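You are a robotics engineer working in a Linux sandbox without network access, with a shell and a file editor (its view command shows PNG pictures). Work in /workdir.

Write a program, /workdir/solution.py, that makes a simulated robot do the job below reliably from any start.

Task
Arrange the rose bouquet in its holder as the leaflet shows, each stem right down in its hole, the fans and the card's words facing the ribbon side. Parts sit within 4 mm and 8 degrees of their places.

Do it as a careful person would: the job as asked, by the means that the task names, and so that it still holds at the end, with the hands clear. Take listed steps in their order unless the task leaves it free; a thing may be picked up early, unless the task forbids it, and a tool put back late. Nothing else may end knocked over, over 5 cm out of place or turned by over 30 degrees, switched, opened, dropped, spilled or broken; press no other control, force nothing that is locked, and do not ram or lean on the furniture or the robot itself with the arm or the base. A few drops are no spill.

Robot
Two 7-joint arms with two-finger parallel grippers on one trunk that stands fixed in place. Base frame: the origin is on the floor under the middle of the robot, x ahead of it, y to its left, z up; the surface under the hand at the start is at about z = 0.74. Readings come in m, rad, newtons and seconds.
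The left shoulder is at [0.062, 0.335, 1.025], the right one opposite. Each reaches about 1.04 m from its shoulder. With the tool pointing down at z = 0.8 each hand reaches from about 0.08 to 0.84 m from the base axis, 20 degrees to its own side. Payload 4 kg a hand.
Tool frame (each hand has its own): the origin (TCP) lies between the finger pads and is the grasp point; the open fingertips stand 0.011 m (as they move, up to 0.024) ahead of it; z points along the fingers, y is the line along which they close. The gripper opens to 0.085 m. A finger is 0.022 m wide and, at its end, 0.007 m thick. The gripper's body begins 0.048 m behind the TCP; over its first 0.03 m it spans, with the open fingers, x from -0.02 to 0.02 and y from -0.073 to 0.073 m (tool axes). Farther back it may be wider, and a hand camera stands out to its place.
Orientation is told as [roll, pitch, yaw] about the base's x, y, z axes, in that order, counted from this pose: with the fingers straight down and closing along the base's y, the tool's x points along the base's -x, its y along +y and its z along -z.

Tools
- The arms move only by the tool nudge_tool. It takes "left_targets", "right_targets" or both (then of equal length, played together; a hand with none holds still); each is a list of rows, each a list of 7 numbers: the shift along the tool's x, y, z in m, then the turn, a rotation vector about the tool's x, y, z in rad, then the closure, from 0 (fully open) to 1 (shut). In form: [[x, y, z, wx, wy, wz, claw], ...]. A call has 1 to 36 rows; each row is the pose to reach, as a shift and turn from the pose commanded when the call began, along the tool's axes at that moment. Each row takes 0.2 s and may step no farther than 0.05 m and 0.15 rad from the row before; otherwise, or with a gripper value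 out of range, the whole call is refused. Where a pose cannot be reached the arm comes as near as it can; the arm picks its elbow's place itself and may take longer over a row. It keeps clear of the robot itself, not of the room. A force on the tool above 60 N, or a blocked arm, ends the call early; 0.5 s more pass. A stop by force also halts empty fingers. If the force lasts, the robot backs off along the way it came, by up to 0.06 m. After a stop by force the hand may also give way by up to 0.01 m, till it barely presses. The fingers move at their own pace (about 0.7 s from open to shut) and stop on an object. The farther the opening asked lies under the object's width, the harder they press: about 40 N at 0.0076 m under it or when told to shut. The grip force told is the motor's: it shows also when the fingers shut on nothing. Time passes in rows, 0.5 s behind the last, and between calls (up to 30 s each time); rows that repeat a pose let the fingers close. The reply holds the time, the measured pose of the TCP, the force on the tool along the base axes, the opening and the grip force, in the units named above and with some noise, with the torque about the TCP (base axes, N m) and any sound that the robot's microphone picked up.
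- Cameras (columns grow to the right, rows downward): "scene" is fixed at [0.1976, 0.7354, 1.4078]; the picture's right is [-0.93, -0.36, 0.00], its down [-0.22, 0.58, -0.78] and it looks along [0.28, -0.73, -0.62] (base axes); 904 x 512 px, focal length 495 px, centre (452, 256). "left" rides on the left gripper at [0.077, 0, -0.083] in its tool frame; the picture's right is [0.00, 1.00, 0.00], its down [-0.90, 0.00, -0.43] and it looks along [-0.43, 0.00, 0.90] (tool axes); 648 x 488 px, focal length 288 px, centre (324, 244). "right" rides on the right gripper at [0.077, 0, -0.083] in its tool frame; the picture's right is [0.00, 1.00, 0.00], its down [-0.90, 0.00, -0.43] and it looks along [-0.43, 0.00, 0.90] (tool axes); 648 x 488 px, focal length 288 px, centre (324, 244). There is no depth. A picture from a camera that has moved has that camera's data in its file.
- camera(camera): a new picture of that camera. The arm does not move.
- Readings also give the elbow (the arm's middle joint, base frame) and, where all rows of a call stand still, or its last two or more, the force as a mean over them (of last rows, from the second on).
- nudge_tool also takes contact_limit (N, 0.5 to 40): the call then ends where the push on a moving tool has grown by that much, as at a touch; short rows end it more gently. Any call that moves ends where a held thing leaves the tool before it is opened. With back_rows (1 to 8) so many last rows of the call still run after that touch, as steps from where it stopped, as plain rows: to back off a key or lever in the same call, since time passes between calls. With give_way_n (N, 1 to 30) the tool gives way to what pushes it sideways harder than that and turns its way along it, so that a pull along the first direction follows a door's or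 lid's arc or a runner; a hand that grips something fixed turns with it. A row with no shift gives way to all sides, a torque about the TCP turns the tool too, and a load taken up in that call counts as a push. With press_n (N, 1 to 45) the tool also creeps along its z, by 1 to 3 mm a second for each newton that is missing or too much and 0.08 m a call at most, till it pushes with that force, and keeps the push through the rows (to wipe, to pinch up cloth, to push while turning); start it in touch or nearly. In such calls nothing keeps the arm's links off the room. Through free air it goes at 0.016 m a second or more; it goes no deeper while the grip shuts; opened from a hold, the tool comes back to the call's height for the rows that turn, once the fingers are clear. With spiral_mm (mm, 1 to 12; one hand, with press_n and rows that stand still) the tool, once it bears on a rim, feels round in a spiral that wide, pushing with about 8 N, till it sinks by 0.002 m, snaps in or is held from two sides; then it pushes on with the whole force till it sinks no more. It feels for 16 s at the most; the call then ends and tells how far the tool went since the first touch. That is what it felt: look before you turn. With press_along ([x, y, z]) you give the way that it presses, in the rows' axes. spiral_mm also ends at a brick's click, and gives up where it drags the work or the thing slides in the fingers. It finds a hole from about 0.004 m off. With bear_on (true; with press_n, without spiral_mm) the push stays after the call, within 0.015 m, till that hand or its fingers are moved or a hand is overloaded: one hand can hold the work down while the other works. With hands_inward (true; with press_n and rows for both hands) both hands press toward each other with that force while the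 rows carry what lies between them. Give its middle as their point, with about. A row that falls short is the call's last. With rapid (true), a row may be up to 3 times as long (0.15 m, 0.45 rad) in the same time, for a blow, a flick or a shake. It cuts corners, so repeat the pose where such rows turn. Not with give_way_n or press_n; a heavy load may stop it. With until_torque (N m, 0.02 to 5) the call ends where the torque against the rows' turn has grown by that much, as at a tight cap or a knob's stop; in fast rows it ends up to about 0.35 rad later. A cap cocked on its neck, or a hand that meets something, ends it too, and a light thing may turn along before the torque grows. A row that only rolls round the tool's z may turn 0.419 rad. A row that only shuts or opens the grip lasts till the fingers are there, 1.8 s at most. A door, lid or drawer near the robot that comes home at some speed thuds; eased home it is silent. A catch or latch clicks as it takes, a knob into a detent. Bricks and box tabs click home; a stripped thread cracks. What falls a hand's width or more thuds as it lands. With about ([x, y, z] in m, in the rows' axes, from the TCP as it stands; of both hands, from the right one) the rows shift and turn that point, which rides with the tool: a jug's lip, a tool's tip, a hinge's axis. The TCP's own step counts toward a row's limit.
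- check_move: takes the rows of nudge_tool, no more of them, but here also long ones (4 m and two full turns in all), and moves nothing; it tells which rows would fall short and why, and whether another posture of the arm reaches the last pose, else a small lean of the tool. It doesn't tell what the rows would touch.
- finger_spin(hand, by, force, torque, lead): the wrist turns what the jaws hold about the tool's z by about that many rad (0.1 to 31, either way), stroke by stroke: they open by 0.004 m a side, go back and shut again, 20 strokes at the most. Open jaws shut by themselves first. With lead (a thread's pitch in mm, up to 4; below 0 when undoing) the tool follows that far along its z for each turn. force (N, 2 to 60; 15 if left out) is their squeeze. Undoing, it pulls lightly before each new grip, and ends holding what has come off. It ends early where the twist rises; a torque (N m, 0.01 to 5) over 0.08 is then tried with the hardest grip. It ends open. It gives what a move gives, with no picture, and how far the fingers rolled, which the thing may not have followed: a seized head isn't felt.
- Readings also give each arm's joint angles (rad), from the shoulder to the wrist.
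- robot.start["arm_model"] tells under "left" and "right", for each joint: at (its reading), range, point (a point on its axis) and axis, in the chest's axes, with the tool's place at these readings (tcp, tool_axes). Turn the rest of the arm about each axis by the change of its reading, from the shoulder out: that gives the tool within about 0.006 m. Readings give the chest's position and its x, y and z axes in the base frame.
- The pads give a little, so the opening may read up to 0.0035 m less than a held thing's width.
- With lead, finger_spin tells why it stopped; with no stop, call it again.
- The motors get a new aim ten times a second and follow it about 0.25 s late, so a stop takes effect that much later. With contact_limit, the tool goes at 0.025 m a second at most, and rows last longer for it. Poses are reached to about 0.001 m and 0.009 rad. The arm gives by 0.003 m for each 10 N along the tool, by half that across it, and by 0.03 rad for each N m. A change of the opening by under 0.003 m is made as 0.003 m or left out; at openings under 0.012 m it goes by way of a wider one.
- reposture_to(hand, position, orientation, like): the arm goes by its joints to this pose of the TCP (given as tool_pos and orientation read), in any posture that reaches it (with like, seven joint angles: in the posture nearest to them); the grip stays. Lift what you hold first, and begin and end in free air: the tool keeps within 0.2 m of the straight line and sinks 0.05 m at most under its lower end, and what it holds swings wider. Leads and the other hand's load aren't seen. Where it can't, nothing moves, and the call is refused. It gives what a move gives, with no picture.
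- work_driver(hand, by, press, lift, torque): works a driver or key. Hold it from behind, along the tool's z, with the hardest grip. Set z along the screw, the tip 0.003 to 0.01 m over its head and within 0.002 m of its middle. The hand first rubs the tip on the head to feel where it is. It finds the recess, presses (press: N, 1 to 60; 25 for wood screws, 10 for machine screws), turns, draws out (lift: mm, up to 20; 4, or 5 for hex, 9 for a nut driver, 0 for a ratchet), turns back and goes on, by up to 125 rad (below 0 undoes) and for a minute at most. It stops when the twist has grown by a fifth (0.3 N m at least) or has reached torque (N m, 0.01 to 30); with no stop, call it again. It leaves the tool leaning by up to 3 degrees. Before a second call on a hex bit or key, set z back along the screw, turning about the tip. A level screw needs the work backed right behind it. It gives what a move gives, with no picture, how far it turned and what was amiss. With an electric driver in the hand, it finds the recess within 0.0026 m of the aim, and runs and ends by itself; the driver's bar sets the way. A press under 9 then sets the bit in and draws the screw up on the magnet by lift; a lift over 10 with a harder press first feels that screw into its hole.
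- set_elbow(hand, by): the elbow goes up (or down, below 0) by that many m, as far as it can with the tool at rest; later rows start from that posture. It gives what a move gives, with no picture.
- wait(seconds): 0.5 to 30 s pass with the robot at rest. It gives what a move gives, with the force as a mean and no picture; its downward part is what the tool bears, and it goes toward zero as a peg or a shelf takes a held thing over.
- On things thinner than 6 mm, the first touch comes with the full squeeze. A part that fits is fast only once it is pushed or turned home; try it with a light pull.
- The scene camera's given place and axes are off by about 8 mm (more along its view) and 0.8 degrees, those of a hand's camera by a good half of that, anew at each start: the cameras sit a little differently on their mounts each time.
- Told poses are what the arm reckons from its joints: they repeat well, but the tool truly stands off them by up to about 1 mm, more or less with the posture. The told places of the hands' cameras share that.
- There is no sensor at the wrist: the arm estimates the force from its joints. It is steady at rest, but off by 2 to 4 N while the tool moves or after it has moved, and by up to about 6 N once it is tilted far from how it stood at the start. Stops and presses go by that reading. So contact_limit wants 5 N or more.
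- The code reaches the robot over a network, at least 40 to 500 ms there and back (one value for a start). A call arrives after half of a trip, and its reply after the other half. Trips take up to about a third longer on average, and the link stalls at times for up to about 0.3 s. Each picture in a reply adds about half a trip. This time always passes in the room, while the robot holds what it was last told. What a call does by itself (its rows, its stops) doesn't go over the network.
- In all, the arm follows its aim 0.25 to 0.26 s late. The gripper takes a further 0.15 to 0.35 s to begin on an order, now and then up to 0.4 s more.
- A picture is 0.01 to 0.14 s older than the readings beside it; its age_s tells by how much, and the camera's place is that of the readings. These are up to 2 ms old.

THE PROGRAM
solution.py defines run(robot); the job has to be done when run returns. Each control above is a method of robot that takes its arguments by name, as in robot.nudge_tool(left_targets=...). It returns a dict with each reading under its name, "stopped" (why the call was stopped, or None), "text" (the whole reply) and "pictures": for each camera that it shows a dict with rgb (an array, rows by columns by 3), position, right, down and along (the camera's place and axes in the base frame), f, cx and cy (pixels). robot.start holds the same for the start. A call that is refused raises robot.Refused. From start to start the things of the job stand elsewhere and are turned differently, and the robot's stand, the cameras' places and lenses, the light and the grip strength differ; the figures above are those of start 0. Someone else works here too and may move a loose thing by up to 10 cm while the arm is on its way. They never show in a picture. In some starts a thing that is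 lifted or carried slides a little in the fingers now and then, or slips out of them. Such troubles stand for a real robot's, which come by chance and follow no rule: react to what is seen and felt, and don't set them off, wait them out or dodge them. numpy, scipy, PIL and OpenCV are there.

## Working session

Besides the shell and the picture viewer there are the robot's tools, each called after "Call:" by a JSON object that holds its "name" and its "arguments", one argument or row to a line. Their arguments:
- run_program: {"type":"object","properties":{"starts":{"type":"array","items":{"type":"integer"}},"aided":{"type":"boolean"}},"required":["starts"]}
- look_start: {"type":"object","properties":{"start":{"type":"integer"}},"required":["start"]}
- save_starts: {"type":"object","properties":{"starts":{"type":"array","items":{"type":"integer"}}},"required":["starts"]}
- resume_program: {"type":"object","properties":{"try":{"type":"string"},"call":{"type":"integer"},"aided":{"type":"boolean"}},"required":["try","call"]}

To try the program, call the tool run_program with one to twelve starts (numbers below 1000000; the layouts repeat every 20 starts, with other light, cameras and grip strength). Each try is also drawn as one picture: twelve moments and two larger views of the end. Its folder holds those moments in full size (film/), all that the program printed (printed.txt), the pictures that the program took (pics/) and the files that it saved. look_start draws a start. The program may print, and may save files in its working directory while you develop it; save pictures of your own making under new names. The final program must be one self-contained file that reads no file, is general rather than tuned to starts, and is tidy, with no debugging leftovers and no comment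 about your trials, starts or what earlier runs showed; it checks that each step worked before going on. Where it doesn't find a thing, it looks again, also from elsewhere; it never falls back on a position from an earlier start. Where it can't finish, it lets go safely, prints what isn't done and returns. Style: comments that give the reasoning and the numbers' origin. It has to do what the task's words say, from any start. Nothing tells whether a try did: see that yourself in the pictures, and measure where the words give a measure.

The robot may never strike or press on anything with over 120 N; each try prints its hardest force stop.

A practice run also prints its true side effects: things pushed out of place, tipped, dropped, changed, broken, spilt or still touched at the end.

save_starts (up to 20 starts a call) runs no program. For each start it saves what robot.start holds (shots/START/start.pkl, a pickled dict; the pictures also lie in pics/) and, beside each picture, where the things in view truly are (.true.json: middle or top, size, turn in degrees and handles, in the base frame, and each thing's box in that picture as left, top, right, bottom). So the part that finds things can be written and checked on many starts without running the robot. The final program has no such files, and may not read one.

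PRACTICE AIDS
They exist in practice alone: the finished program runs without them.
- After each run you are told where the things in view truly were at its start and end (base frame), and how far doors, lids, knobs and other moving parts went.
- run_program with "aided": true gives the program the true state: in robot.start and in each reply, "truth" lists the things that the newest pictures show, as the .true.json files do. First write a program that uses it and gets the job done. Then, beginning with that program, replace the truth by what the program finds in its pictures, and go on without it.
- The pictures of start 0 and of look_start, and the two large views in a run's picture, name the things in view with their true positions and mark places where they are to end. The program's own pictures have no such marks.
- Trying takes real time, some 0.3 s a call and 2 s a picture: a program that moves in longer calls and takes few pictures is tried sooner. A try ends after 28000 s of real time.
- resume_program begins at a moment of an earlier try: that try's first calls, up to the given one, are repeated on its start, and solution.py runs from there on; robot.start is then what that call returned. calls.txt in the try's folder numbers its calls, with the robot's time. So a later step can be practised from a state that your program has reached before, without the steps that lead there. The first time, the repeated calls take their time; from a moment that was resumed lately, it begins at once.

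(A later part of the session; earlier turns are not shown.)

```bash
cd /workdir && cat src/d_things.py src/b_view.py
```

```text
# ----------------------------------------------------------------------------------------------
# The things of the job. Their sizes were measured in close pictures from the hands' cameras.
# ----------------------------------------------------------------------------------------------

TABLE, BOARD = 0.740, 0.748          # the table's top, and that of the boards that the parts come on


def lattice(x, y, z):
    return np.stack(np.meshgrid(x, y, z, indexing="ij"), -1).reshape(-1, 3)


def sleeve(radius, low, high, rings, around=6):
    """Points that wind round the z axis."""
    angles = np.arange(rings * around) * (2 * np.pi / around + 0.1)
    return np.column_stack([radius * np.cos(angles), radius * np.sin(angles), np.linspace(low, high, len(angles))])


def outline(corners, spacing):
    """Points along the closed line through these corners."""
    corners = np.asarray(corners, float)
    return np.vstack([np.linspace(a, b, int(length(b - a) / spacing) + 1, endpoint=False)
                      for a, b in zip(corners, np.roll(corners, -1, 0))])


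@dataclass(eq=False)
class Grip:
    """A way to hold a part."""
    place: np.ndarray      # the tool's pose in the part's frame
    width: float           # the part's width there
    cost: float
    final: bool            # whether the part can be set into the holder with it

    @property
    def opening(self):
        """5 mm to spare on each side covers the error of a close look."""
        return np.clip(self.width + 0.010, 0.016, FULL_OPENING)

    @property
    def release(self):
        """Fingers that let go are centred on the part and need less room."""
        return np.clip(self.width + 0.006, 0.013, FULL_OPENING)


def grips(height, width, slants, reaches, final, flips=(0,), cost=0.0):
    """Grips across the part's y at a point of its z. The tool comes from above, slanted about that y
    by so many degrees, and the fingertips reach so far past the point; the first reach is the best."""
    found = []
    for slant, (rank, reach), flip in itertools.product(slants, enumerate(reaches), flips):
        axes = turn(flip * Z) @ turn(slant * DEG * Y) @ TOOL_AT_REST
        place = pose(height * Z + axes[:, 2] * (reach - fingertip(width)), axes)
        found.append(Grip(place, width, cost + 0.4 * rank + final * abs(slant) / 50, final))
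    return found


def stick_grips(height):
    """For the card or a fan that lies flat. The hand slants toward its top, and a corner of each pad
    goes down to the table beside the stick, at this height."""
    found = []
    for slant in both_ways(50, 60, 68):
        rise, run = np.sin(abs(slant) * DEG), np.cos(slant * DEG)
        reach = (STEM / 2 - 0.011 * run) / rise
        found += grips(height + reach * run - 0.011 * rise, STEM, [slant], [reach], False, (np.pi / 2, -np.pi / 2))
    return found


def both_ways(*slants):
    return sorted({sign * slant for slant in slants for sign in (-1, 1)})


@dataclass(eq=False)
class Bed:
    """A way to put a part down on a spot of the table whose x points at the shoulder."""
    release: np.ndarray    # its pose when the fingers open
    rest: np.ndarray       # and when it has settled
    cost: float


@dataclass(eq=False)
class Mark:
    """Points of a thing that have a colour; with a weight below zero, points that don't have it."""
    colour: str
    weight: float
    points: np.ndarray
    flat: bool = False     # they lie on a sheet across the thing's y


@dataclass(eq=False)
class Kind:
    """A sort of thing, in its own frame."""
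    name: str
    solids: list           # the room that it takes
    marks: list            # its looks
    colours: set           # all the colours that it may show
    middle: np.ndarray     # the point that a fit turns it about
    grips: list = ()
    turns: tuple = (0,)    # the turns about its z that leave it the same
    size: float = 0.0      # its length along z
    bare: float = 0.0      # how much of that is bare stem
    beds: list = ()
    sure: float = 0.35     # the score that tells it from what only looks like it


@dataclass(eq=False)
class Thing:
    kind: Kind
    place: np.ndarray
    score: float = 1.0     # how well the last pictures of it agreed, from -1 to 1
    standing: bool = False  # whether its stem is in a hole
    laid: int = 0          # how often the robot has laid it down

    @property
    def middle(self):
        return carry(self.place, self.kind.middle)

    @property
    def certain(self):
        return self.score > self.kind.sure

    @property
    def axis(self):
        return self.place[:3, 2]

    def solids(self, place=None):
        return [solid.at(self.place if place is None else place) for solid in self.kind.solids]


# Whatever has a stem has its origin at the stem's tip and its z along the stem. The card and the
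# fans face along their -y.
ALL_ROUND = tuple(np.arange(24) * 15 * DEG)
STEM = 0.0047


def flower_beds(size, thickness, lying):
    """For a flower that lies with its axis so many degrees off the upright. The wrist comes at it best
    if its head points 70 degrees beside the shoulder. Where the hand is in the way, one end is set
    down and the other falls."""
    def on_table(tilt):
        axes = turn(tilt * DEG * Y)
        lowest = min(-STEM / 2, 0.8 * size * axes[2, 2] - thickness / 2 * axes[0, 2], size * axes[2, 2] - thickness / 3)
        return pose([-size / 2, 0, -lowest], axes)

    return [Bed(spun(aside * DEG) @ on_table(lying + off), spun(aside * DEG) @ on_table(lying), abs(abs(aside) - 70) / 60 + abs(off) / 15)
            for aside in both_ways(20, 45, 70, 95) for off in (0, -20, -45, 20)]


def rose(colour):
    head = np.vstack([sleeve(radius, s, s, 1, 9) @ turn(100 * s * Z) for s, radius in
                      ((0.080, 0.011), (0.086, 0.0155), (0.093, 0.0175), (0.100, 0.018), (0.106, 0.0145), (0.094, 0.007))])
    return Kind(f"{colour} rose",
                [Solid.rod(0.0025, 0, 0.047), Solid.rod(0.015, 0.047, 0.076), Solid.rod(0.0205, 0.076, 0.108)],
                [Mark(colour, 1, head), Mark("green", 1, sleeve(0, 0.003, 0.05, 3)), Mark("green", 0.5, sleeve(0.006, 0.054, 0.070, 2)),
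                 Mark("green", 0.3, sleeve(0, 0.002, 0.009, 1, 3)), Mark("green", -0.3, sleeve(0, -0.010, -0.003, 1, 3))],
                {colour, "green", "sage"}, 0.094 * Z, turns=ALL_ROUND, size=0.108, bare=0.045,
                beds=flower_beds(0.108, 0.041, 80),
                grips=grips(0.094, 0.041, both_ways(0, 15, 30, 40, 50, 60), (0.014, 0.009, 0.004), True)
                + grips(0.094, 0.041, both_ways(75, 90, 110, 130), (0.012, 0.007), False)
                + grips(0.030, STEM, both_ways(90, 103), (0.006, 0.004), False, cost=0.5)
                + grips(0.022, STEM, both_ways(60, 77, 120, 135, 150), (0.005, 0.001), False, cost=0.5))


RED, PINK, WHITE = ROSES = rose("red"), rose("pink"), rose("white")

EUCALYPTUS = Kind("eucalyptus sprig", [Solid.rod(0.0025, 0, 0.064), Solid.rod(0.015, 0.064, 0.158)],
                  [Mark("green", 1, sleeve(0, 0.04, 0.153, 6)), Mark("green", 0.5, sleeve(0, 0.003, 0.04, 2)),
                   Mark("sage", 1, sleeve(0.005, 0.066, 0.154, 8)), Mark("green", -0.3, sleeve(0.011, 0.005, 0.055, 3)),
                   Mark("green", -0.2, np.outer([-0.010, -0.007, -0.004, 0.163, 0.166, 0.169], Z))],
                  {"green", "sage"}, 0.110 * Z, turns=ALL_ROUND, size=0.158, bare=0.064,
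                  beds=flower_beds(0.158, 0.030, 92),
                  # Its round leaves hold well only in pads that run along them, so it is rather taken by the stem.
                  grips=grips(0.136, 0.029, [0], (0.011,), True)
                  + grips(0.045, STEM, both_ways(62, 70, 78), (0.006,), True, cost=-0.4)
                  + grips(0.035, STEM, both_ways(45, 53), (0.005,), True, cost=0.5)
                  + grips(0.136, 0.031, both_ways(15), (0.011,), True, cost=1)
                  + grips(0.136, 0.033, both_ways(30, 45, 60), (0.011,), True, cost=6)
                  + [grip for height in (0.02, 0.045) for grip in grips(height, STEM, both_ways(65, 90, 115), (0.006, 0.003), False, cost=0.3)]
                  + [grip for height in (0.085, 0.11, 0.13) for grip in grips(height, 0.034, both_ways(65, 90, 115), (0.012, 0.008), False, cost=2.5)])

# The card and the fans can't be laid down flat. As a last resort they are let go with their tips on the table.
ON_TIP = [Bed(spun(aside), spun(aside), 0) for aside in np.arange(4) * np.pi / 2]

# The card is blank between its words and the line that frames them.
CARD_MARGIN = [[x, 0, z] for x, z in ((-0.0225, 0.1255), (0.0225, 0.1255), (0.0225, 0.1545), (-0.0225, 0.1545))]
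CARD = Kind("card", [Solid.rod(0.0025, 0, 0.12), Solid.box((-0.028, 0.028), (-0.002, 0.002), (0.12, 0.16))],
            [Mark("white", 1, outline(CARD_MARGIN, 0.005), True), Mark("gold", 0.5, sleeve(0, 0.025, 0.115, 3))],
            {"white", "gold", "pink", "crimson"}, 0.14 * Z, size=0.160, bare=0.12, beds=ON_TIP,
            grips=grips(0.147, 0.002, both_ways(0, 15, 30, 45, 60), (0.011,), True, (0, np.pi)) + stick_grips(0.05))


def fan_points(radii, angles):
    """Points on the fan's leaf, which spreads from 43 mm up its stick."""
    radii, angles = (grid.ravel() for grid in np.meshgrid(radii, np.multiply(angles, DEG)))
    return np.column_stack([radii * np.sin(angles), 0 * radii, 0.043 + radii * np.cos(angles)])


FAN = Kind("fan", [Solid.rod(0.0025, 0, 0.05)] + [Solid.box((-half, half), (-0.004, 0.004), z) for half, z in
                                                  ((0.018, (0.043, 0.085)), (0.038, (0.085, 0.13)), (0.060, (0.13, 0.19)))],
           [Mark("crimson", 1, fan_points(np.linspace(0.015, 0.13, 8), [-20, -10, 0, 10, 20]), True),
            Mark("gold", 0.7, fan_points([0.143], np.linspace(-22, 22, 15)), True)],
           {"crimson", "gold", "red", "pink"}, 0.13 * Z, size=0.190, bare=0.043, sure=0.6, beds=ON_TIP,
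           grips=grips(0.176, 0.004, both_ways(0, 15, 30, 45), (0.011,), True, (0, np.pi)) + stick_grips(0.039))
SHEETS = CARD, FAN


def strip(name, height):
    """A foam strip: its origin is in the middle of its top, its x along it.

    To set it in, the fingers take only its top 14 mm, since the strip in the next bay is no more than
    20 mm lower. One that has toppled is taken by another face and stood on its end, where the
    fingers can get at its top.
    """
    middle, half = -height / 2 * Z, np.array([0.104, 0.022, height / 2])
    section = lattice(0, [-0.02, 0.02], [-0.002, 0.002 - height])
    edges = [np.linspace(-0.102 * X, 0.102 * X, 18) + corner for corner in section]
    edges += [outline(section[[0, 1, 3, 2]], 0.012) + end * X for end in (-0.102, 0.102)]
    found = []
    for quarter, slant, along in itertools.product(range(4), both_ways(0, 15, 30, 45, 60), both_ways(0, 0.02, 0.04, 0.06, 0.085)):
        if slant * along > 0 if abs(slant) >= 45 else quarter == 0:     # a hand that slants far leans outward
            face = pose(middle + along * X, turn(quarter * np.pi / 2 * X))
            depths = np.array([0.022] if quarter else [0.014, 0.011])
            reaches = (depths - 0.011 * np.sin(abs(slant) * DEG)) / np.cos(slant * DEG)
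            for grip in grips(half[2 - quarter % 2], 2 * half[1 + quarter % 2], [slant], reaches, quarter == 0):
                cost = 15 * abs(along) if grip.final else 2 + 15 * abs(abs(along) - 0.06)
                found.append(replace(grip, place=face @ grip.place, cost=grip.cost + cost))
    upright = [(spun(yaw * DEG) @ pose(height * Z), 0) for yaw in range(0, 180, 30)]
    on_end = [(spun(aside * DEG) @ pose(0.104 * Z - middle[2] * X, turn(90 * DEG * Y)), 1.5) for aside in both_ways(0, 35, 70, 105)]
    return Kind(name, [Solid(pose(middle), half)], [Mark("green", 1, np.vstack(edges))], {"green", "sage"}, 0 * Z,
                turns=(0, np.pi), size=height, sure=0.6, grips=found,
                beds=[Bed(place, place, cost) for place, cost in upright + on_end])


LOW, MEDIUM, TALL = STRIPS = strip("low strip", 0.044), strip("medium strip", 0.064), strip("tall strip", 0.084)
STRIP_HOLES = {LOW: [-0.052, 0, 0.052], MEDIUM: [-0.078, -0.026, 0.026, 0.078], TALL: [-0.090, -0.046, 0, 0.046, 0.090]}

# The holder's origin is on the table under its middle; the ribbon is on its -y side. Its sides
# slope up from the low front to the high back, behind which the fans' sockets stand.
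HOLDER_FLOOR = 0.006
BAYS = {LOW: -0.057, MEDIUM: -0.008, TALL: 0.041}
STRIP_DEPTHS = {LOW: 0.037, MEDIUM: 0.050, TALL: 0.064}      # how far the rim rises beside each bay
SOCKETS = np.array([[-0.066, 0.075, 0.070], [0.066, 0.075, 0.070]])


def holder_rim(out, down=0.0):
    """Points this far outside the inner edge of the holder's gold rim."""
    x, front, back = 0.1045 + out, -0.0792 - out, 0.0632 + out
    return outline([[-x, front, 0.0305], [x, front, 0.0305], [x, back, 0.0685], [-x, back, 0.0685]], 0.012) - down * Z


HOLDER = Kind("holder",
              [Solid.box((-0.1085, 0.1085), y, (0, top)) for y, top in (((-0.088, -0.079), 0.032), ((0.063, 0.068), 0.070))]
              + [Solid.box((side * 0.1045, side * 0.1085), y, (0, top)) for side in (-1, 1) for y, top in
                 (((-0.080, -0.033), 0.043), ((-0.033, 0.016), 0.056), ((0.016, 0.064), 0.069))]
              + [Solid.rod(0.008, socket * [1, 1, 0.3], socket) for socket in SOCKETS]
              + [Solid.box((-0.1085, 0.1085), (-0.08, 0.064), (0, HOLDER_FLOOR))],
              [Mark("crimson", 1, holder_rim(-0.0014)), Mark("crimson", -1, holder_rim(0.0014)), Mark("gold", 0.4, holder_rim(0.0018)),
               Mark("crimson", 0.4, holder_rim(-0.003, 0.012)), Mark("crimson", -0.3, holder_rim(0.008, -0.003)),
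               Mark("gold", 0.1, np.vstack([sleeve(0.0055, 0, 0, 1) + socket for socket in SOCKETS]))],
              {"crimson", "gold", "red", "pink", "white"}, 0.04 * Z)

# The rack's origin is on the table under its middle; its four rails run along its y. The stems
# go through the rails and stand on the board.
RAIL_X = np.array([-0.11625, -0.03875, 0.03875, 0.11625])
RACK_HOLES = lattice(RAIL_X, [-0.078, 0, 0.078], BOARD - TABLE)
RACK = Kind("rack", [Solid.box((x - 0.012, x + 0.012), (-0.09, 0.09), (0, 0.030)) for x in RAIL_X]
            + [Solid.box((-0.145, 0.145), (-0.112, 0.112), (0, BOARD - TABLE))],
            [Mark("pine", 1, lattice(np.add.outer(RAIL_X, [-0.009, 0.009]).ravel(), np.linspace(-0.087, 0.087, 9), 0.030)),
             Mark("pine", -1, lattice(np.linspace(-0.0775, 0.0775, 3), np.linspace(-0.1, 0.1, 7), 0.008)),
             Mark("pine", 0.3, lattice(RAIL_X, [-0.086, 0.086], 0.030)), Mark("pine", -0.3, lattice(RAIL_X, [-0.098, 0.098], 0.030))], set(), 0 * Z)

# The block that a fan stands in at first, in that fan's frame.
FAN_STAND = Solid.box((-0.016, 0.016), (-0.016, 0.016), (-0.008, 0.029))

# The leaflet's origin is in the middle of its lower edge; it leans back along its x by 30 degrees.
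LEAFLET_FACE = pose(axes=turn(30 * DEG * Y))
LEAFLET = Kind("leaflet", [Solid.box((0, 0.004), (-0.212, 0.212), (0, 0.307)).at(LEAFLET_FACE),
                           Solid.box((0, 0.197), (-0.212, 0.212), (0, 0.004))],
               [Mark("wood", sign, carry(LEAFLET_FACE, points)) for sign, gap in ((-1, -0.004), (1, 0.005)) for points in
                (lattice(0, np.linspace(-0.2, 0.2, 20), 0) - gap * np.array([0.5, 0, 0.9]),
                 lattice(0, [-0.21 - gap, 0.21 + gap], np.linspace(0.005, 0.15, 10)))],
               {"white", "green", "sage", "red", "pink", "crimson", "gold"}, 0 * Z)
# Its lowest row of panels, against which parts may lean, is blank but for two pictures.
LEAFLET_PRINT = [Solid.box((0, 0.001), y, z).at(LEAFLET_FACE) for y, z in
                 (((-0.212, 0.212), (0.098, 0.307)), ((0.066, 0.139), (0.012, 0.092)), ((-0.149, -0.053), (0.012, 0.084)))]

# The table's origin is its near right corner. Walls stand behind it and on its right; from a hand's
# height up they are taken as 30 mm nearer, for the sake of the arm's bulging joints.
TABLE_DEPTH, TABLE_WIDTH = 0.825, 1.55
WALLS = [wall for nearer, up in ((0, -0.2), (0.03, 0.11)) for wall in
         (Solid.box((TABLE_DEPTH - nearer, 1.5), (-1, 2), (up, 2)), Solid.box((-1, 1.5), (-1, 0.01 + nearer), (up, 2)))]
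TABLE_TOP = Kind("table", [Solid.box((0, TABLE_DEPTH), (0, TABLE_WIDTH), (-0.2, 0))] + WALLS,
                 [Mark("wood", np.sign(inside), points) for inside in (0.008, -0.008) for points in
                  (lattice(inside, np.linspace(0.05, 1.2, 20), 0), lattice(np.linspace(0.05, 0.6, 20), inside, 0))],
                 set(), 0.6 * Y)


# ----------------------------------------------------------------------------------------------
# The leaflet's arrangement
# ----------------------------------------------------------------------------------------------

@dataclass(eq=False)
class Slot:
    """The place of one part in the holder."""
    step: int
    name: str
    kind: Kind
    mouth: np.ndarray      # in the holder's frame: a hole's mouth, or the middle of a strip's top
    depth: float = 0.0     # of the hole
    foam: "Slot" = None    # the slot of the strip that the hole is in
    part: Thing = None
    in_rack: bool = False  # a hole of the rack, in the rack's frame, for a part that is in the way


FOAM_DEPTH, SOCKET_DEPTH, RACK_DEPTH = 0.036, 0.030, 0.022      # as felt with a stem


def arrangement():
    """The slots in the leaflet's order. Within its step for the back row the roses come first: the
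    hand could not reach down to them beside the taller sprigs."""
    tops = {kind: np.array([0, BAYS[kind], HOLDER_FLOOR + kind.size]) for kind in STRIPS}
    slots = [Slot(step, kind.name, kind, tops[kind]) for step, kind in enumerate(STRIPS)]
    rows = {LOW: ("front", [(3, PINK), (3, WHITE), (3, PINK)]),
            MEDIUM: ("middle", [(4, RED), (4, WHITE), (4, WHITE), (4, RED)]),
            TALL: ("back", [(6, EUCALYPTUS), (5, RED), (7, CARD), (5, RED), (6, EUCALYPTUS)])}
    for foam, (row, parts) in rows.items():
        for number, (x, (step, kind)) in enumerate(zip(STRIP_HOLES[foam], parts), 1):
            slots.append(Slot(step, f"{kind.name} in hole {number} of the {row} row", kind, tops[foam] + x * X,
                              FOAM_DEPTH, slots[STRIPS.index(foam)]))
    slots += [Slot(8, f"fan in socket {number}", FAN, socket, SOCKET_DEPTH) for number, socket in enumerate(SOCKETS, 1)]
    return sorted(slots, key=lambda slot: slot.step)


# ----------------------------------------------------------------------------------------------
# Pictures
# ----------------------------------------------------------------------------------------------

class View:
    """A picture of a hand's camera, with the means to get from its pixels to the room and back."""

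    def __init__(self, picture, arm, robot_parts):
        self.rgb, self.arm, self.robot_parts = picture["rgb"], arm, robot_parts
        self.told = pose(picture["position"], frame(picture["along"], picture["right"]))
        self.focal = float(picture["f"])
        self.middle = np.array([picture["cx"], picture["cy"]]) - 0.5    # pixel centres are whole numbers

    @property
    def place(self):
        return self.told @ self.arm.mount

    @property
    def eye(self):
        return self.place[:3, 3]

    def project(self, points):
        place, middle = self.place.astype(points.dtype), self.middle.astype(points.dtype)
        local = (points - place[:3, 3]) @ place[:3, :3]
        return local[..., :2] * (self.focal / np.maximum(local[..., 2:], 1e-3)) + middle

    def shows(self, points):
        return (np.abs(self.project(points) - self.middle) < self.middle).all(-1)

    def sees(self, point, solids):
        return self.shows(point) and not any(solid.hides(self.eye, point) for solid in self.robot_parts + solids)

    def rays(self, pixels):
        flat = (np.asarray(pixels, float) - self.middle) / self.focal
        return unit(np.concatenate([flat, np.ones_like(flat[..., :1])], -1) @ self.place[:3, :3].T)

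    def on_level(self, pixels, height):
        rays = self.rays(pixels)
        return self.eye + rays * (height - self.eye[2]) / np.minimum(rays[..., 2:], -1e-3)


# Where the hand can show in its own picture, at any opening (column, row).
OWN_HAND = np.array([[0, 350], [130, 330], [180, 283], [470, 283], [520, 330], [648, 350], [648, 488], [0, 488]])


def landmarks(view):
    """Marked points of a picture: their sight lines in the camera's frame, and their descriptions.

    They are sought in the picture as it would look from straight above, where level surfaces look
    the same in all views.
    """
    size, spacing = 640, 0.0011
    middle = view.on_level(view.middle - [0, 90], 0.76)
    corner = middle - np.array([1, 1, 0]) * size * spacing / 2
    grid = np.dstack([*np.meshgrid(np.arange(size), np.arange(size)), np.zeros((size, size))])
    pixels = view.project(corner + grid * spacing).astype(np.float32)
    free = cv2.fillPoly(np.full(view.rgb.shape[:2], 255, np.uint8), [OWN_HAND], 0)
    free = cv2.erode(cv2.remap(free, pixels, None, cv2.INTER_NEAREST), np.ones((11, 11)))
    grey = cv2.remap(cv2.cvtColor(view.rgb, cv2.COLOR_RGB2GRAY), pixels, None, cv2.INTER_CUBIC)
    grey = (np.sqrt(grey / 255) * 255).astype(np.uint8)      # brings out what lies in the shade
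    sift = cv2.SIFT_create(1500, contrastThreshold=0.012, enable_precise_upscale=True)
    spots = {spot.pt: cv2.KeyPoint(*spot.pt, spot.size, 0, 0, spot.octave) for spot in sift.detect(grey, free)}
    spots, descriptions = sift.compute(grey, list(spots.values()))
    if len(spots) < 3:
        return np.zeros((0, 3)), np.zeros((0, 128), np.float32)
    points = corner + np.array([(*spot.pt, 0) for spot in spots]) * spacing
    local = carry(inverse(view.place), points)
    return local / local[:, 2:], np.sqrt(descriptions / np.maximum(descriptions.sum(1, keepdims=True), 1))


def calibrate(arm, views):
    """Finds how the camera sits on the hand, which is told only to within some mm and half a degree.

    The mount is the one that makes the two sight lines meet for each point that shows in two
    pictures. The pictures must differ in roll and in tilt.
    """
    marks, told, focal = [landmarks(view) for view in views], np.array([view.told for view in views]), views[0].focal
    pairs = []
    for i, k in itertools.combinations(range(len(views)), 2):
        if min(len(marks[i][0]), len(marks[k][0])) < 3:
            continue
        a, b = marks[i][0] @ told[i, :3, :3].T, marks[k][0] @ told[k, :3, :3].T
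        miss = unit(np.cross(told[i, :3, 3] - told[k, :3, 3], a)) @ b.T
        gaps = np.sqrt(np.maximum(2 - 2 * marks[i][1] @ marks[k][1].T, 0))
        gaps[np.abs(miss) * focal > 15] = 2                  # the mount's error can't be more than that
        best, second = np.partition(gaps, 1, 1)[:, :2].T
        pairs += [(i, k, marks[i][0][n], marks[k][0][np.argmin(gaps[n])])
                  for n in np.flatnonzero((best < 0.7 * second) & (best < 0.45))]
    if len(pairs) < 100:
        raise Setback(f"too few points to calibrate the {arm.side} camera")
    first, second, first_rays, second_rays = map(np.array, zip(*pairs))

    def misses(mount):
        places = told @ pose(mount[:3], turn(mount[3:]))
        a = np.einsum("nij,nj->ni", places[first, :3, :3], first_rays)
        b = np.einsum("nij,nj->ni", places[second, :3, :3], second_rays)
        base = places[first, :3, 3] - places[second, :3, 3]
        across_a, across_b = np.cross(base, a), np.cross(base, b)
        pixels = focal * (a * across_b).sum(1) / np.hypot(length(across_a), length(across_b) + 1e-9)
        return np.r_[pixels, mount / 0.02]                   # the last terms hold what the pictures leave open

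    mount = np.zeros(6)
    for pixels in (4, 1, 0.35):
        mount = least_squares(misses, mount, loss="cauchy", f_scale=pixels, x_scale=0.01).x
    arm.mount = pose(mount[:3], turn(mount[3:]))
```

```bash
cd /workdir && cat src/g_cell.py src/h_plan.py
```

```text
# ----------------------------------------------------------------------------------------------
# Moving about and looking
# ----------------------------------------------------------------------------------------------

# A target is put 11 degrees beside the tool's z: in the middle of what the fingers leave free.
SIGHT = np.array([-np.sin(11 * DEG), 0, np.cos(11 * DEG)])


class Cell:
    """Both arms, and how they get about among the things on the table."""

    def __init__(self, robot):
        self.robot, self.scene = robot, Scene()
        readings = dict(robot.start)
        self.left, self.right = Arm(robot, "left", readings), Arm(robot, "right", readings)

    def other(self, arm):
        return self.right if arm is self.left else self.left

    def resting_posture(self, arm):
        """Drawn back and swung to the arm's own side, high over the table."""
        swing = np.sign(arm.shoulder[1] * arm.joint_axes[0, 2]) * 0.35
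        return np.r_[swing, HIGH_POSTURE, np.clip(arm.angles[6], -2, 2)]

    def unfold(self):
        """Brings both arms from whatever posture they start in to the elbow-up one."""
        for arm in (self.right, self.left):
            arm.glide(shifted(arm.tool, Z * max(0, 1.12 - arm.tool[2, 3])))
            arm.reposture(self.resting_posture(arm))

    def reach(self, arm, goal, make_way=True):
        """Takes the arm to a posture, if there is a way; the other arm makes way if it has to."""
        other = self.other(arm)
        way = None
        if arm.room(goal[None], other.solids())[0] > 0.03 or not make_way:
            way = arm.route(goal, self.scene.solids() + other.solids())
        if way is None and make_way and self.rest(other):
            way = arm.route(goal, self.scene.solids() + other.solids())
        if way is not None:
            arm.follow(way)
        return way is not None

    def travel(self, arm, goal, make_way=True):
        if not self.reach(arm, goal, make_way):
            arm.glide(shifted(arm.tool, Z * np.clip(1.1 - arm.tool[2, 3], 0, 0.04)), 0.005, contact_limit=TOUCH)
            raise Setback(f"no clear way for the {arm.side} arm")

    def rest(self, arm):
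        posture = self.resting_posture(arm)
        return np.abs(posture - arm.angles).max() < 0.3 or self.reach(arm, posture, make_way=False)

    def begin(self, arm, visit):
        """Takes the arm to where a visit begins. Visits are planned with the other arm out of the way."""
        self.rest(self.other(arm))
        self.travel(arm, visit.posture)

    def snap(self, arm):
        picture = self.robot.camera(camera=arm.side)["pictures"][arm.side]
        own = [solid.at(arm.tool) for solid in finger_solids(arm.width) + HAND_SOLIDS[:1]]
        own += arm.load.solids(arm.tool @ arm.hold) if arm.load else []
        return View(picture, arm, own + self.other(arm).solids())

    def viewpoint(self, arm, target, azimuth, slope, distance, solids):
        """A posture that looks at the target from about this side, slope and distance, or None.

        The picture is best upright, with the fingers beyond the target; where the arm can't do
        that, it is rolled, and then the viewpoint is shifted.
        """
        shifts = itertools.product((0, 0.2, -0.2, 0.4), (1, 0.85, 1.2, 1.4), (0, 0.3, -0.3), np.arange(-3, 5) * np.pi / 4)
        costs, tools = [], []
        for steeper, farther, aside, roll in shifts:
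            outward = heading(azimuth + aside, min(slope + steeper, 1.55))
            axes = frame(-outward, -Z) @ turn(roll * Z) @ frame(SIGHT, X).T
            tools.append(pose(target + outward * distance * farther - axes @ CAMERA_PLACE, axes))
            costs.append(4 * abs(steeper) + 3 * abs(farther - 1) + 2 * abs(aside) + 0.35 * abs(roll))
        for batch in np.array_split(np.argsort(costs), 12):
            postures, reached = arm.solve(np.array(tools)[batch])
            if reached.any():
                postures, cost = postures[reached], np.array(costs)[batch][reached]
                cost += 0.15 * np.abs(postures - arm.angles).max(1) + 100 * (arm.room(postures, solids) < 0.025)
                if cost.min() < 100:
                    return postures[np.argmin(cost)]
        return None

    def round_about(self, arm, target, slope, distance, count):
        """Sights from all sides of the target, turned so that the least is in their way."""
        solids = [solid for solid in self.scene.solids() if solid.distance(target) > 0.01]
        facing = np.arctan2(*(arm.shoulder - target)[1::-1])
        rings = [facing + (share + np.arange(count)) * 2 * np.pi / count for share in (0, 0.5, 0.25, 0.75)]
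        azimuths = min(rings, key=lambda ring: sum(any(solid.hides(target + distance * heading(azimuth, slope), target)
                                                       for solid in solids) for azimuth in ring))
        return [(target, azimuth, slope, distance) for azimuth in azimuths]

    def look(self, arm, sights):
        """Pictures from these (target, azimuth, slope, distance), in the order that winds the wrist least.
        If the arm can't get two of them, the other one helps."""
        views = []
        for looker in (arm, self.other(arm)):
            postures = [self.viewpoint(looker, *sight, self.scene.solids()) for sight in sights]
            postures = sorted((p for p in postures if p is not None), key=lambda p: p[6])
            if postures and abs(postures[-1][6] - looker.angles[6]) < abs(postures[0][6] - looker.angles[6]):
                postures.reverse()
            views += [self.snap(looker) for posture in postures if self.reach(looker, posture)]
            if len(views) > 1:
                return views
        raise Setback("neither camera can get a look")


def overview(middle, phase=0.0):
    """Sights that cover half the table. The slanting ones tell heights; the steep ones see between
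    the things, and they aim apart, without which the camera's mount could not be told from them."""
    ring = [(middle, phase + n * np.pi / 3, 57 * DEG, 0.42) for n in range(6)]
    offsets = [[0.08, 0.13, 0], [-0.08, -0.13, 0], [0.1, -0.1, 0], [-0.1, 0.1, 0]]
    return ring + [(middle + offset, phase + azimuth * DEG, 80 * DEG, 0.38) for offset, azimuth in zip(offsets, (90, 270, 180, 0))]


# ----------------------------------------------------------------------------------------------
# Choosing the part, the arm and the grip
# ----------------------------------------------------------------------------------------------

APPROACH = 0.06       # the fingers come and go along their own line over this distance
HOVER = 0.03          # a part begins its way down this far over what stands round its place
EASY = 1.2            # a plan of this cost is taken without a search for a better one
GROPE = 0.004         # so much lower than it is seen, the ground under a lying part may be felt for
ENTERED = 0.013       # a stem that is this deep is in its hole, and not just in the rim
SLACKS = 0, 0.004, 0.009
DETOUR = 2.5          # the cost of laying a flower down and gripping it anew


@dataclass(eq=False)
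class Visit:
    """The tool's pose at a thing, with the straight ways to it and away from it."""
    tool: np.ndarray
    way_in: np.ndarray     # from that pose to where the way in begins
    way_out: np.ndarray
    posture: np.ndarray    # where the way in begins
    opening: float
    cost: float


@dataclass(eq=False)
class Plan:
    arm: Arm
    part: Thing
    grip: Grip
    pick: Visit
    slot: Slot             # None if the part is only to be laid down where it can be gripped better
    cost: float


def cheapest(plans):
    return min(filter(None, plans), key=lambda plan: plan.cost, default=None)


def skin_gaps(skins, tools, solids, enough):
    return np.min([clearance(carry(tools, skin), solids, enough) for skin in skins], 0)


def assess(arm, tools, way_in, way_out, opening, solids):
    """What it costs to visit each of these poses, and the postures to begin with. Poses that are out
    of reach, or that leave too little room, cost infinitely much."""
    costs, postures = np.zeros(len(tools)), np.zeros((len(tools), 7))
    ways = [np.broadcast_to(way, (len(tools), 3)) for way in (way_in, way_out)]
    wrists = carry(tools, -0.31 * Z)
    chosen = np.flatnonzero((tools[:, 2, 2] < -0.15) & (length(wrists - arm.shoulder) < 0.74))
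    near = [solid for solid in solids if len(chosen) and solid.distance(tools[chosen, :3, 3]).min() < 0.42]
    # The fingers need 1 mm and would like 6; the hand, farther from what was looked at, 5 and 15.
    for skins, least, ample in ((finger_skins(opening), 0.001, 0.006), (HAND_SKINS, 0.005, 0.015)):
        gaps = np.full(len(tools), ample)
        for shift in [0 * ways[0]] + [share * way for way in ways for share in (0.15, 0.4, 0.7, 1)]:
            if len(chosen):
                gaps[chosen] = np.minimum(gaps[chosen], skin_gaps(skins, shifted(tools, shift)[chosen], near, ample))
                chosen = chosen[gaps[chosen] > least]
        costs += 1.5 * ((ample - gaps) / (ample - least)) ** 2
    if len(chosen):
        postures[chosen], reached = arm.solve(shifted(tools, ways[0])[chosen])
        chosen = chosen[reached]
    angles = postures.copy()
    for shift in (0 * ways[0], ways[1]):
        if len(chosen):
            ends, reached = arm.converge(shifted(tools, shift)[chosen], angles[chosen], 10)
            room = clearance(arm.link_points(ends), solids, 0.1) - LINK_RADIUS
            sound = reached & (room > 0.01) & (np.abs(ends - angles[chosen]).max(1) < 0.7)
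            angles[chosen] = ends
            # A wrist that is nearly straight, or an elbow, makes the joints race in a straight move.
            costs[chosen] += ramp(np.abs(ends[:, 5]), 0.5, 0.15) + 0.3 * ramp(ends[:, 3], 0.7, 0.4)
            chosen = chosen[sound]
    costs += 0.1 * np.abs(postures[:, 4]) + 0.03 * np.abs(postures[:, 6]) + 0.5 * (postures[:, 5] < 0)
    return np.where(np.isin(np.arange(len(tools)), chosen), costs, np.inf), postures


def best_visits(arm, grips, tools, way_in, way_out, openings, solids, surcharge=0.0):
    """The best visit with each grip, of its row of tool poses. A way of None leads along the fingers."""
    visits = {}
    ways = [-APPROACH * tools[..., :3, 2] if way is None else np.broadcast_to(way, tools.shape[:2] + (3,))
            for way in (way_in, way_out)]
    for opening in sorted(set(openings)):
        rows = np.flatnonzero(np.equal(openings, opening))
        costs, postures = assess(arm, tools[rows].reshape(-1, 4, 4), *(way[rows].reshape(-1, 3) for way in ways), opening, solids)
        costs = costs.reshape(len(rows), -1) + np.broadcast_to(surcharge, tools.shape[:2])[rows]
        for row, cost, posture in zip(rows, costs, postures.reshape(len(rows), -1, 7)):
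            best = np.argmin(cost)
            if np.isfinite(cost[best]):
                visits[grips[row]] = Visit(tools[row, best], ways[0][row, best], ways[1][row, best], posture[best], opening, cost[best])
    return visits


def way_up(part, firm, yielding):
    """The shift that takes the part out from among its neighbours, and a cost for brushing them. From
    under something it is drawn out along its own length."""
    if part.standing or part.kind in STRIPS:
        return 0.07 * Z, 0.0
    shifts = 0.07 * unit([Z + lean * heading(azimuth) for lean in (0, 0.5, 1) for azimuth in np.arange(8) * np.pi / 4])
    shifts = np.vstack([shifts, np.outer([-0.1, 0.1], unit(part.axis * [1, 1, 0])) + 0.015 * Z])
    skin = np.vstack([solid.skin(0.006) for solid in part.solids()])
    points = skin + shifts[:, None, None] * np.linspace(0.15, 1, 12)[:, None, None]
    firm = [solid.grown(0.004) for solid in firm if solid.distance(skin).min() > -0.004 and solid.skin(1)[:, 2].max() > BOARD + 0.03]
    onward = points[:, -1:] + np.outer(np.linspace(0, 0.1, 12), Z)[:, None]
    costs = (100 * (0.003 - clearance(points, yielding, 0.003)).mean(1) + 4 * length(shifts[:, :2])
             - 500 * (clearance(points, firm, 0) + clearance(onward, firm, 0)).mean(1))
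    return shifts[np.argmin(costs)], costs.min()


class Planner:
    def __init__(self, cell):
        self.cell, self.scene = cell, cell.scene
        self.failures = []     # tool poses at which a pick came to nothing
        self.slack = 0.0       # by how much the hand may nudge other parts aside; the other margins shrink with it

    def obstacles(self, part=None):
        """The solids round a part: the firm ones, and those that yield, since they lie loose or have play in their holes."""
        others = [other for other in self.scene.parts() if other is not part and other.kind not in STRIPS]
        return self.scene.solids(part, *others), [solid.grown(-self.slack) for other in others for solid in other.solids()]

    def picks(self, arm, part, grips):
        firm, yielding = self.obstacles(part)
        lift, brush = way_up(part, firm, yielding)
        if not part.standing and part.kind not in STRIPS:
            # The fingers may go down until they feel what the part lies on, which may not be known.
            firm = [solid.at(pose(-GROPE * Z)) if solid.skin(1)[:, 2].max() < BOARD + 0.001 else solid for solid in firm]
            lowest = min(solid.skin(0.01)[:, 2].min() for solid in part.solids())
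            firm.append(Solid.rod(0.03, [*part.middle[:2], TABLE - 0.01], [*part.middle[:2], lowest - GROPE]))
            firm = [solid.grown(-self.slack / 3) if solid.skin(1)[:, 2].max() > BOARD else solid for solid in firm]
        solids = firm + yielding
        tools = part.place @ spun(np.array(part.kind.turns)) @ np.array([grip.place for grip in grips])[:, None]
        surcharge = np.full(tools.shape[:2], brush)
        for failure in self.failures:
            alike = np.einsum("...ij,ij->...", tools[..., :3, 1:3], failure[:3, 1:3]) / 2
            surcharge += ramp(alike, 0.85, 1) * (length(tools[..., :3, 3] - failure[:3, 3]) < 0.015)
        return best_visits(arm, grips, tools, None, lift, [grip.opening - 0.4 * self.slack for grip in grips], solids, surcharge)

    def seats(self, arm, slot, grips, holds):
        """Visits to a slot, for the part held in these ways."""
        goal, solids = self.scene.goal(slot), sum(self.obstacles(), [])
        turns = np.arange(12) * np.pi / 6 if slot.in_rack else np.array(slot.kind.turns)
        tools = goal @ spun(turns) @ inverse(np.array(holds))[:, None]
        surcharge = 0.0
        if slot.depth:        # a stem that is held low down is let go before it is home
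            fingers = carry(tools, lattice([-0.011, 0.011], 0, fingertip(0)))[..., 2].min(-1)
            early = np.maximum(goal[2, 3] + slot.depth + 0.004 - fingers, 0)
            tools, surcharge = shifted(tools, early[..., None] * Z), np.where(early < slot.depth - ENTERED - 0.002, 0, np.inf)
        lowest = goal[2, 3] - (0 if slot.depth else slot.kind.size)
        tops = [part.place[2, 3] + part.kind.size for part in self.scene.parts()
                if part.kind in ROSES and part.standing and length(part.middle - goal[:3, 3]) < 0.2]
        rise = max(tops + [TABLE + 0.075, lowest + slot.depth]) + HOVER - lowest
        return best_visits(arm, grips, tools, rise * Z, None, [grip.release for grip in grips], solids, surcharge)

    def seat(self, arm, slot):
        """The visit to a slot with the load as it is held, or None."""
        for self.slack in SLACKS:
            visit = self.seats(arm, slot, [arm.grip], [arm.hold]).get(arm.grip)
            if visit:
                break
        self.slack = 0.0
        return visit

    def nearer_first(self, point, arms=None):
        return sorted(arms or (self.cell.left, self.cell.right), key=lambda arm: length(arm.shoulder - point))

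    def plans(self, parts, slots, arms=None):
        """For each of the parts the best way to take it straight to one of the slots, or None."""
        seats = {}
        for part in parts:
            options = []
            for arm in self.nearer_first(part.middle, arms) if slots else ():
                grips = [grip for grip in part.kind.grips if grip.final or slots[0].in_rack]
                picks = self.picks(arm, part, grips)
                for slot in [slot for slot in slots if picks and slot.kind is part.kind]:
                    if (arm, slot) not in seats:
                        seats[arm, slot] = self.seats(arm, slot, grips, [inverse(grip.place) for grip in grips])
                    # A row is best filled from its middle, so that one side is always free.
                    options += [Plan(arm, part, grip, picks[grip], slot, grip.cost + picks[grip].cost + seat.cost + 5 * abs(slot.mouth[0]))
                                for grip, seat in seats[arm, slot].items() if grip in picks]
                if options and cheapest(options).cost < EASY:
                    break
            yield cheapest(options)

    def direct(self, parts, slots, arms=None):
        """The best of these plans, or None."""
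        best = None
        for plan in self.plans(parts, slots, arms):
            best = cheapest([best, plan])
            if best and best.cost < EASY:
                break
        return best

    def beds(self, arm, kind, grip, hold, near):
        """Visits that put a part down on the open table, each with the pose that it then lies in."""
        table, holder = self.scene.table, self.scene.holder
        spots = carry(table.place, lattice(np.arange(0.11, 0.6, 0.03), np.arange(0.16, 1.4, 0.03), 0))
        things = self.scene.solids(table) + table.solids()[1:] + [Solid.rod(0.17, *carry(holder.place, np.outer([0, 0.1], Z)))]
        rooms = clearance(spots[:, None] + 0.06 * Z, things, 0.15)
        costs = length(spots - near) + 2 * np.abs(length((spots - arm.shoulder)[:, :2]) - 0.5) - 8 * rooms
        solids, skins = self.scene.solids(), [solid.skin(0.02) for solid in kind.solids]
        for _ in range(5):
            spot = spots[np.argmin(costs)]
            costs[length(spots - spot) < 0.08] = np.inf
            place = pose(spot) @ spun(np.arctan2(*(arm.shoulder - spot)[1::-1]))
            releases, rests = (place @ np.array([getattr(bed, name) for bed in kind.beds]) for name in ("release", "rest"))
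            gaps = skin_gaps(skins, rests, things, 0.04)
            surcharge = [bed.cost for bed in kind.beds] + np.where(gaps > 0.01, 2 * ramp(gaps, 0.04, 0.01), np.inf)
            tools = shifted(releases[:, None] @ spun(np.array(kind.turns)) @ inverse(hold), 0.002 * Z)
            visits = best_visits(arm, range(len(tools)), tools, 0.05 * Z, None, [grip.release] * len(tools), solids, surcharge[:, None])
            for number in sorted(visits, key=lambda number: visits[number].cost)[:3]:
                yield visits[number], Thing(kind, rests[number])

    def bed(self, arm, near):
        """The best of these for the load: one from which it can go straight to its slot."""
        best = np.inf, None, None
        for visit, part in self.beds(arm, arm.load.kind, arm.grip, arm.hold, near):
            onward = self.direct([part], self.scene.next_slots(part.kind))
            best = min(best, (visit.cost + (onward.cost if onward else 10), visit, part), key=lambda option: option[0])
            if best[0] < DETOUR + 1:
                break
        return best[1:]

    def parking(self, part):
        """The holes of the rack in which a part could be stood, to be gripped anew. For a flower they must lead on."""
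        holes = self.scene.parking(part) if part.kind.bare else []
        if part.kind in SHEETS:
            return holes
        onward = self.plans([Thing(part.kind, self.scene.goal(hole), standing=True) for hole in holes], self.scene.next_slots(part.kind))
        return [hole for hole, plan in zip(holes, onward) if plan and plan.cost < DETOUR + 1]

    def laying(self, part, arms):
        """The best way to lay a part on the open table, or None."""
        plans = [Plan(arm, part, grip, pick, None, grip.cost + pick.cost + 2 * rank)
                 for rank, arm in enumerate(self.nearer_first(part.middle - 0.1 * Y, arms))
                 for grip, pick in self.picks(arm, part, part.kind.grips).items()]
        best = None
        # A flower that is held from its top can't be laid flat.
        for plan in sorted(plans, key=lambda plan: plan.cost + 2 * (part.kind not in STRIPS and abs(plan.grip.place[2, 2]) > 0.8))[:8]:
            if not best or plan.cost < best.cost - 0.5:
                visit, _ = next(self.beds(plan.arm, part.kind, plan.grip, inverse(plan.grip.place), part.middle), (None, None))
                if visit and (not best or plan.cost + visit.cost < best.cost):
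                    best = replace(plan, cost=plan.cost + visit.cost)
        return best

    def detour(self, part, arms):
        """The best way to move a part to where it can be gripped better, or is out of the way; or None.
        The rack is for what stands already, can't be laid down, or has been laid down to no avail."""
        plan = None if part.kind in SHEETS else self.laying(part, arms)
        if part.laid or part.standing or not plan:
            plan = plan and replace(plan, cost=plan.cost + DETOUR * part.laid + part.standing)
            plan = cheapest([plan, self.direct([part], self.parking(part), arms)])
        return plan and replace(plan, cost=plan.cost + DETOUR * (1 + part.laid))

    def choose(self, parts, slots, arms=None):
        """The next move toward filling one of the slots with one of the parts, or None."""
        def gap(other):
            return clearance(np.vstack([solid.skin(0.02) for part in parts for solid in part.solids()])[None], other.solids(), 1)[0]

        plan = None
        for self.slack in SLACKS if parts else ():
            plan = self.direct(sorted(parts, key=lambda part: not part.standing), slots, arms)
            if not plan or plan.cost > DETOUR + 1:
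                plan = cheapest([plan] + [self.detour(part, arms) for part in parts])
            if not plan:
                # None of them can be gripped, so what is nearest to them is taken away.
                others = [other for other in self.scene.loose if other not in parts and other.laid < 2 and gap(other) < 0.08]
                plan = next(filter(None, (self.detour(other, arms) for other in sorted(others, key=gap))), None)
            if plan:
                break
        self.slack = 0.0
        return plan

    def station(self, arm, watcher, raised):
        """Where to show the load to the other hand's camera, with nothing between them: four tool poses
        a quarter turn apart, the posture for the first of them, and the watcher's posture."""
        kind, side, solids = arm.load.kind, np.sign(arm.shoulder[1]), self.scene.solids()
        load = np.vstack([solid.skin(0.02) for solid in arm.load.solids(arm.hold)])
        swept = [Solid.rod(length(load[:, :2]).max() + 0.02, 0, load[:, 2].max()), Solid.rod(0.09, -0.08, 0.02), Solid.rod(0.125, -0.17, -0.08)]
        swept_skin = np.vstack([solid.skin(0.03) for solid in swept])
        # Well in from the table's edge, which a part that slips out should not roll over.
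        ahead = max(self.scene.table.place[0, 3] + 0.13, 0.38) + np.arange(0, 0.13, 0.04)
        raised += 0.06 * (kind is FAN)      # its pale stick must not be seen against the table
        heights = TABLE + 0.13 + raised + load[:, 2].max() + np.arange(0, 0.16, 0.025)
        spots = pose(lattice(ahead, side * np.arange(0.1, 0.45, 0.05), heights), TOOL_AT_REST)
        spots = spots[clearance(carry(spots, swept_skin), solids, 0.03) > 0.02]
        costs = 3 * spots[:, 2, 3] + length(spots[:, :2, 3] - [0.46, 0.22 * side])
        for spot in spots[np.argsort(costs)[::9][:20]]:
            tip, target = (carry(spot, carry(arm.hold, along * Z)[2] * Z) for along in (0, min(kind.bare / 2, 0.04)))
            azimuth = np.arctan2(*(watcher.shoulder + 0.2 * X - target)[1::-1])
            blocked = solids + [solid.at(spot) for solid in swept + HAND_SOLIDS[-1:]]
            lookout = self.cell.viewpoint(watcher, target, azimuth, 2 * DEG, 0.25, blocked)
            if lookout is None:
                continue
            # Seen end on, a slanting stem would hide behind its head: it is shown at 45 degrees to the sight line.
            eye = carry(watcher.forward(lookout)[0][0], CAMERA_PLACE)
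            sight = unit((eye - target) * [1, 1, 0])
            wide = length(arm.hold[:2, 3]) + 0.03
            stems = tip + lattice(np.linspace(-wide, wide, 7), 0, [-0.015, 0.01, 0.04]) @ frame(Z, np.cross(Z, sight)).T
            if any(solid.grown(0.005).hides(eye, stems).any() for solid in solids):
                continue
            places = shifted(spot, np.outer([-0.024, -0.008, 0.008, 0.024], np.cross(Z, sight)))
            postures = arm.converge(places, self.cell.resting_posture(arm), 30)[0]
            postures[:, 6] = np.sign(arm.angles[6] or 1) * np.array([3, 1, -1, -3]) * np.pi / 4
            facing = arm.forward(postures[0])[0][0, :3, 0]
            offset = np.arctan2(np.cross(sight, facing)[2], sight @ facing) % (np.pi / 2) - np.pi / 4
            postures[:, 6] += np.clip(offset, -0.4, 0.4) * -np.sign(arm.forward(postures[0])[2][0, 6, 2])
            tools = arm.forward(postures)[0]
            if (length(tools[:, :3, 3] - places[:, :3, 3]) < 0.002).all():
                return tools, postures[0], lookout
        raise Setback(f"no place to look at the {kind.name} in the hand")
```

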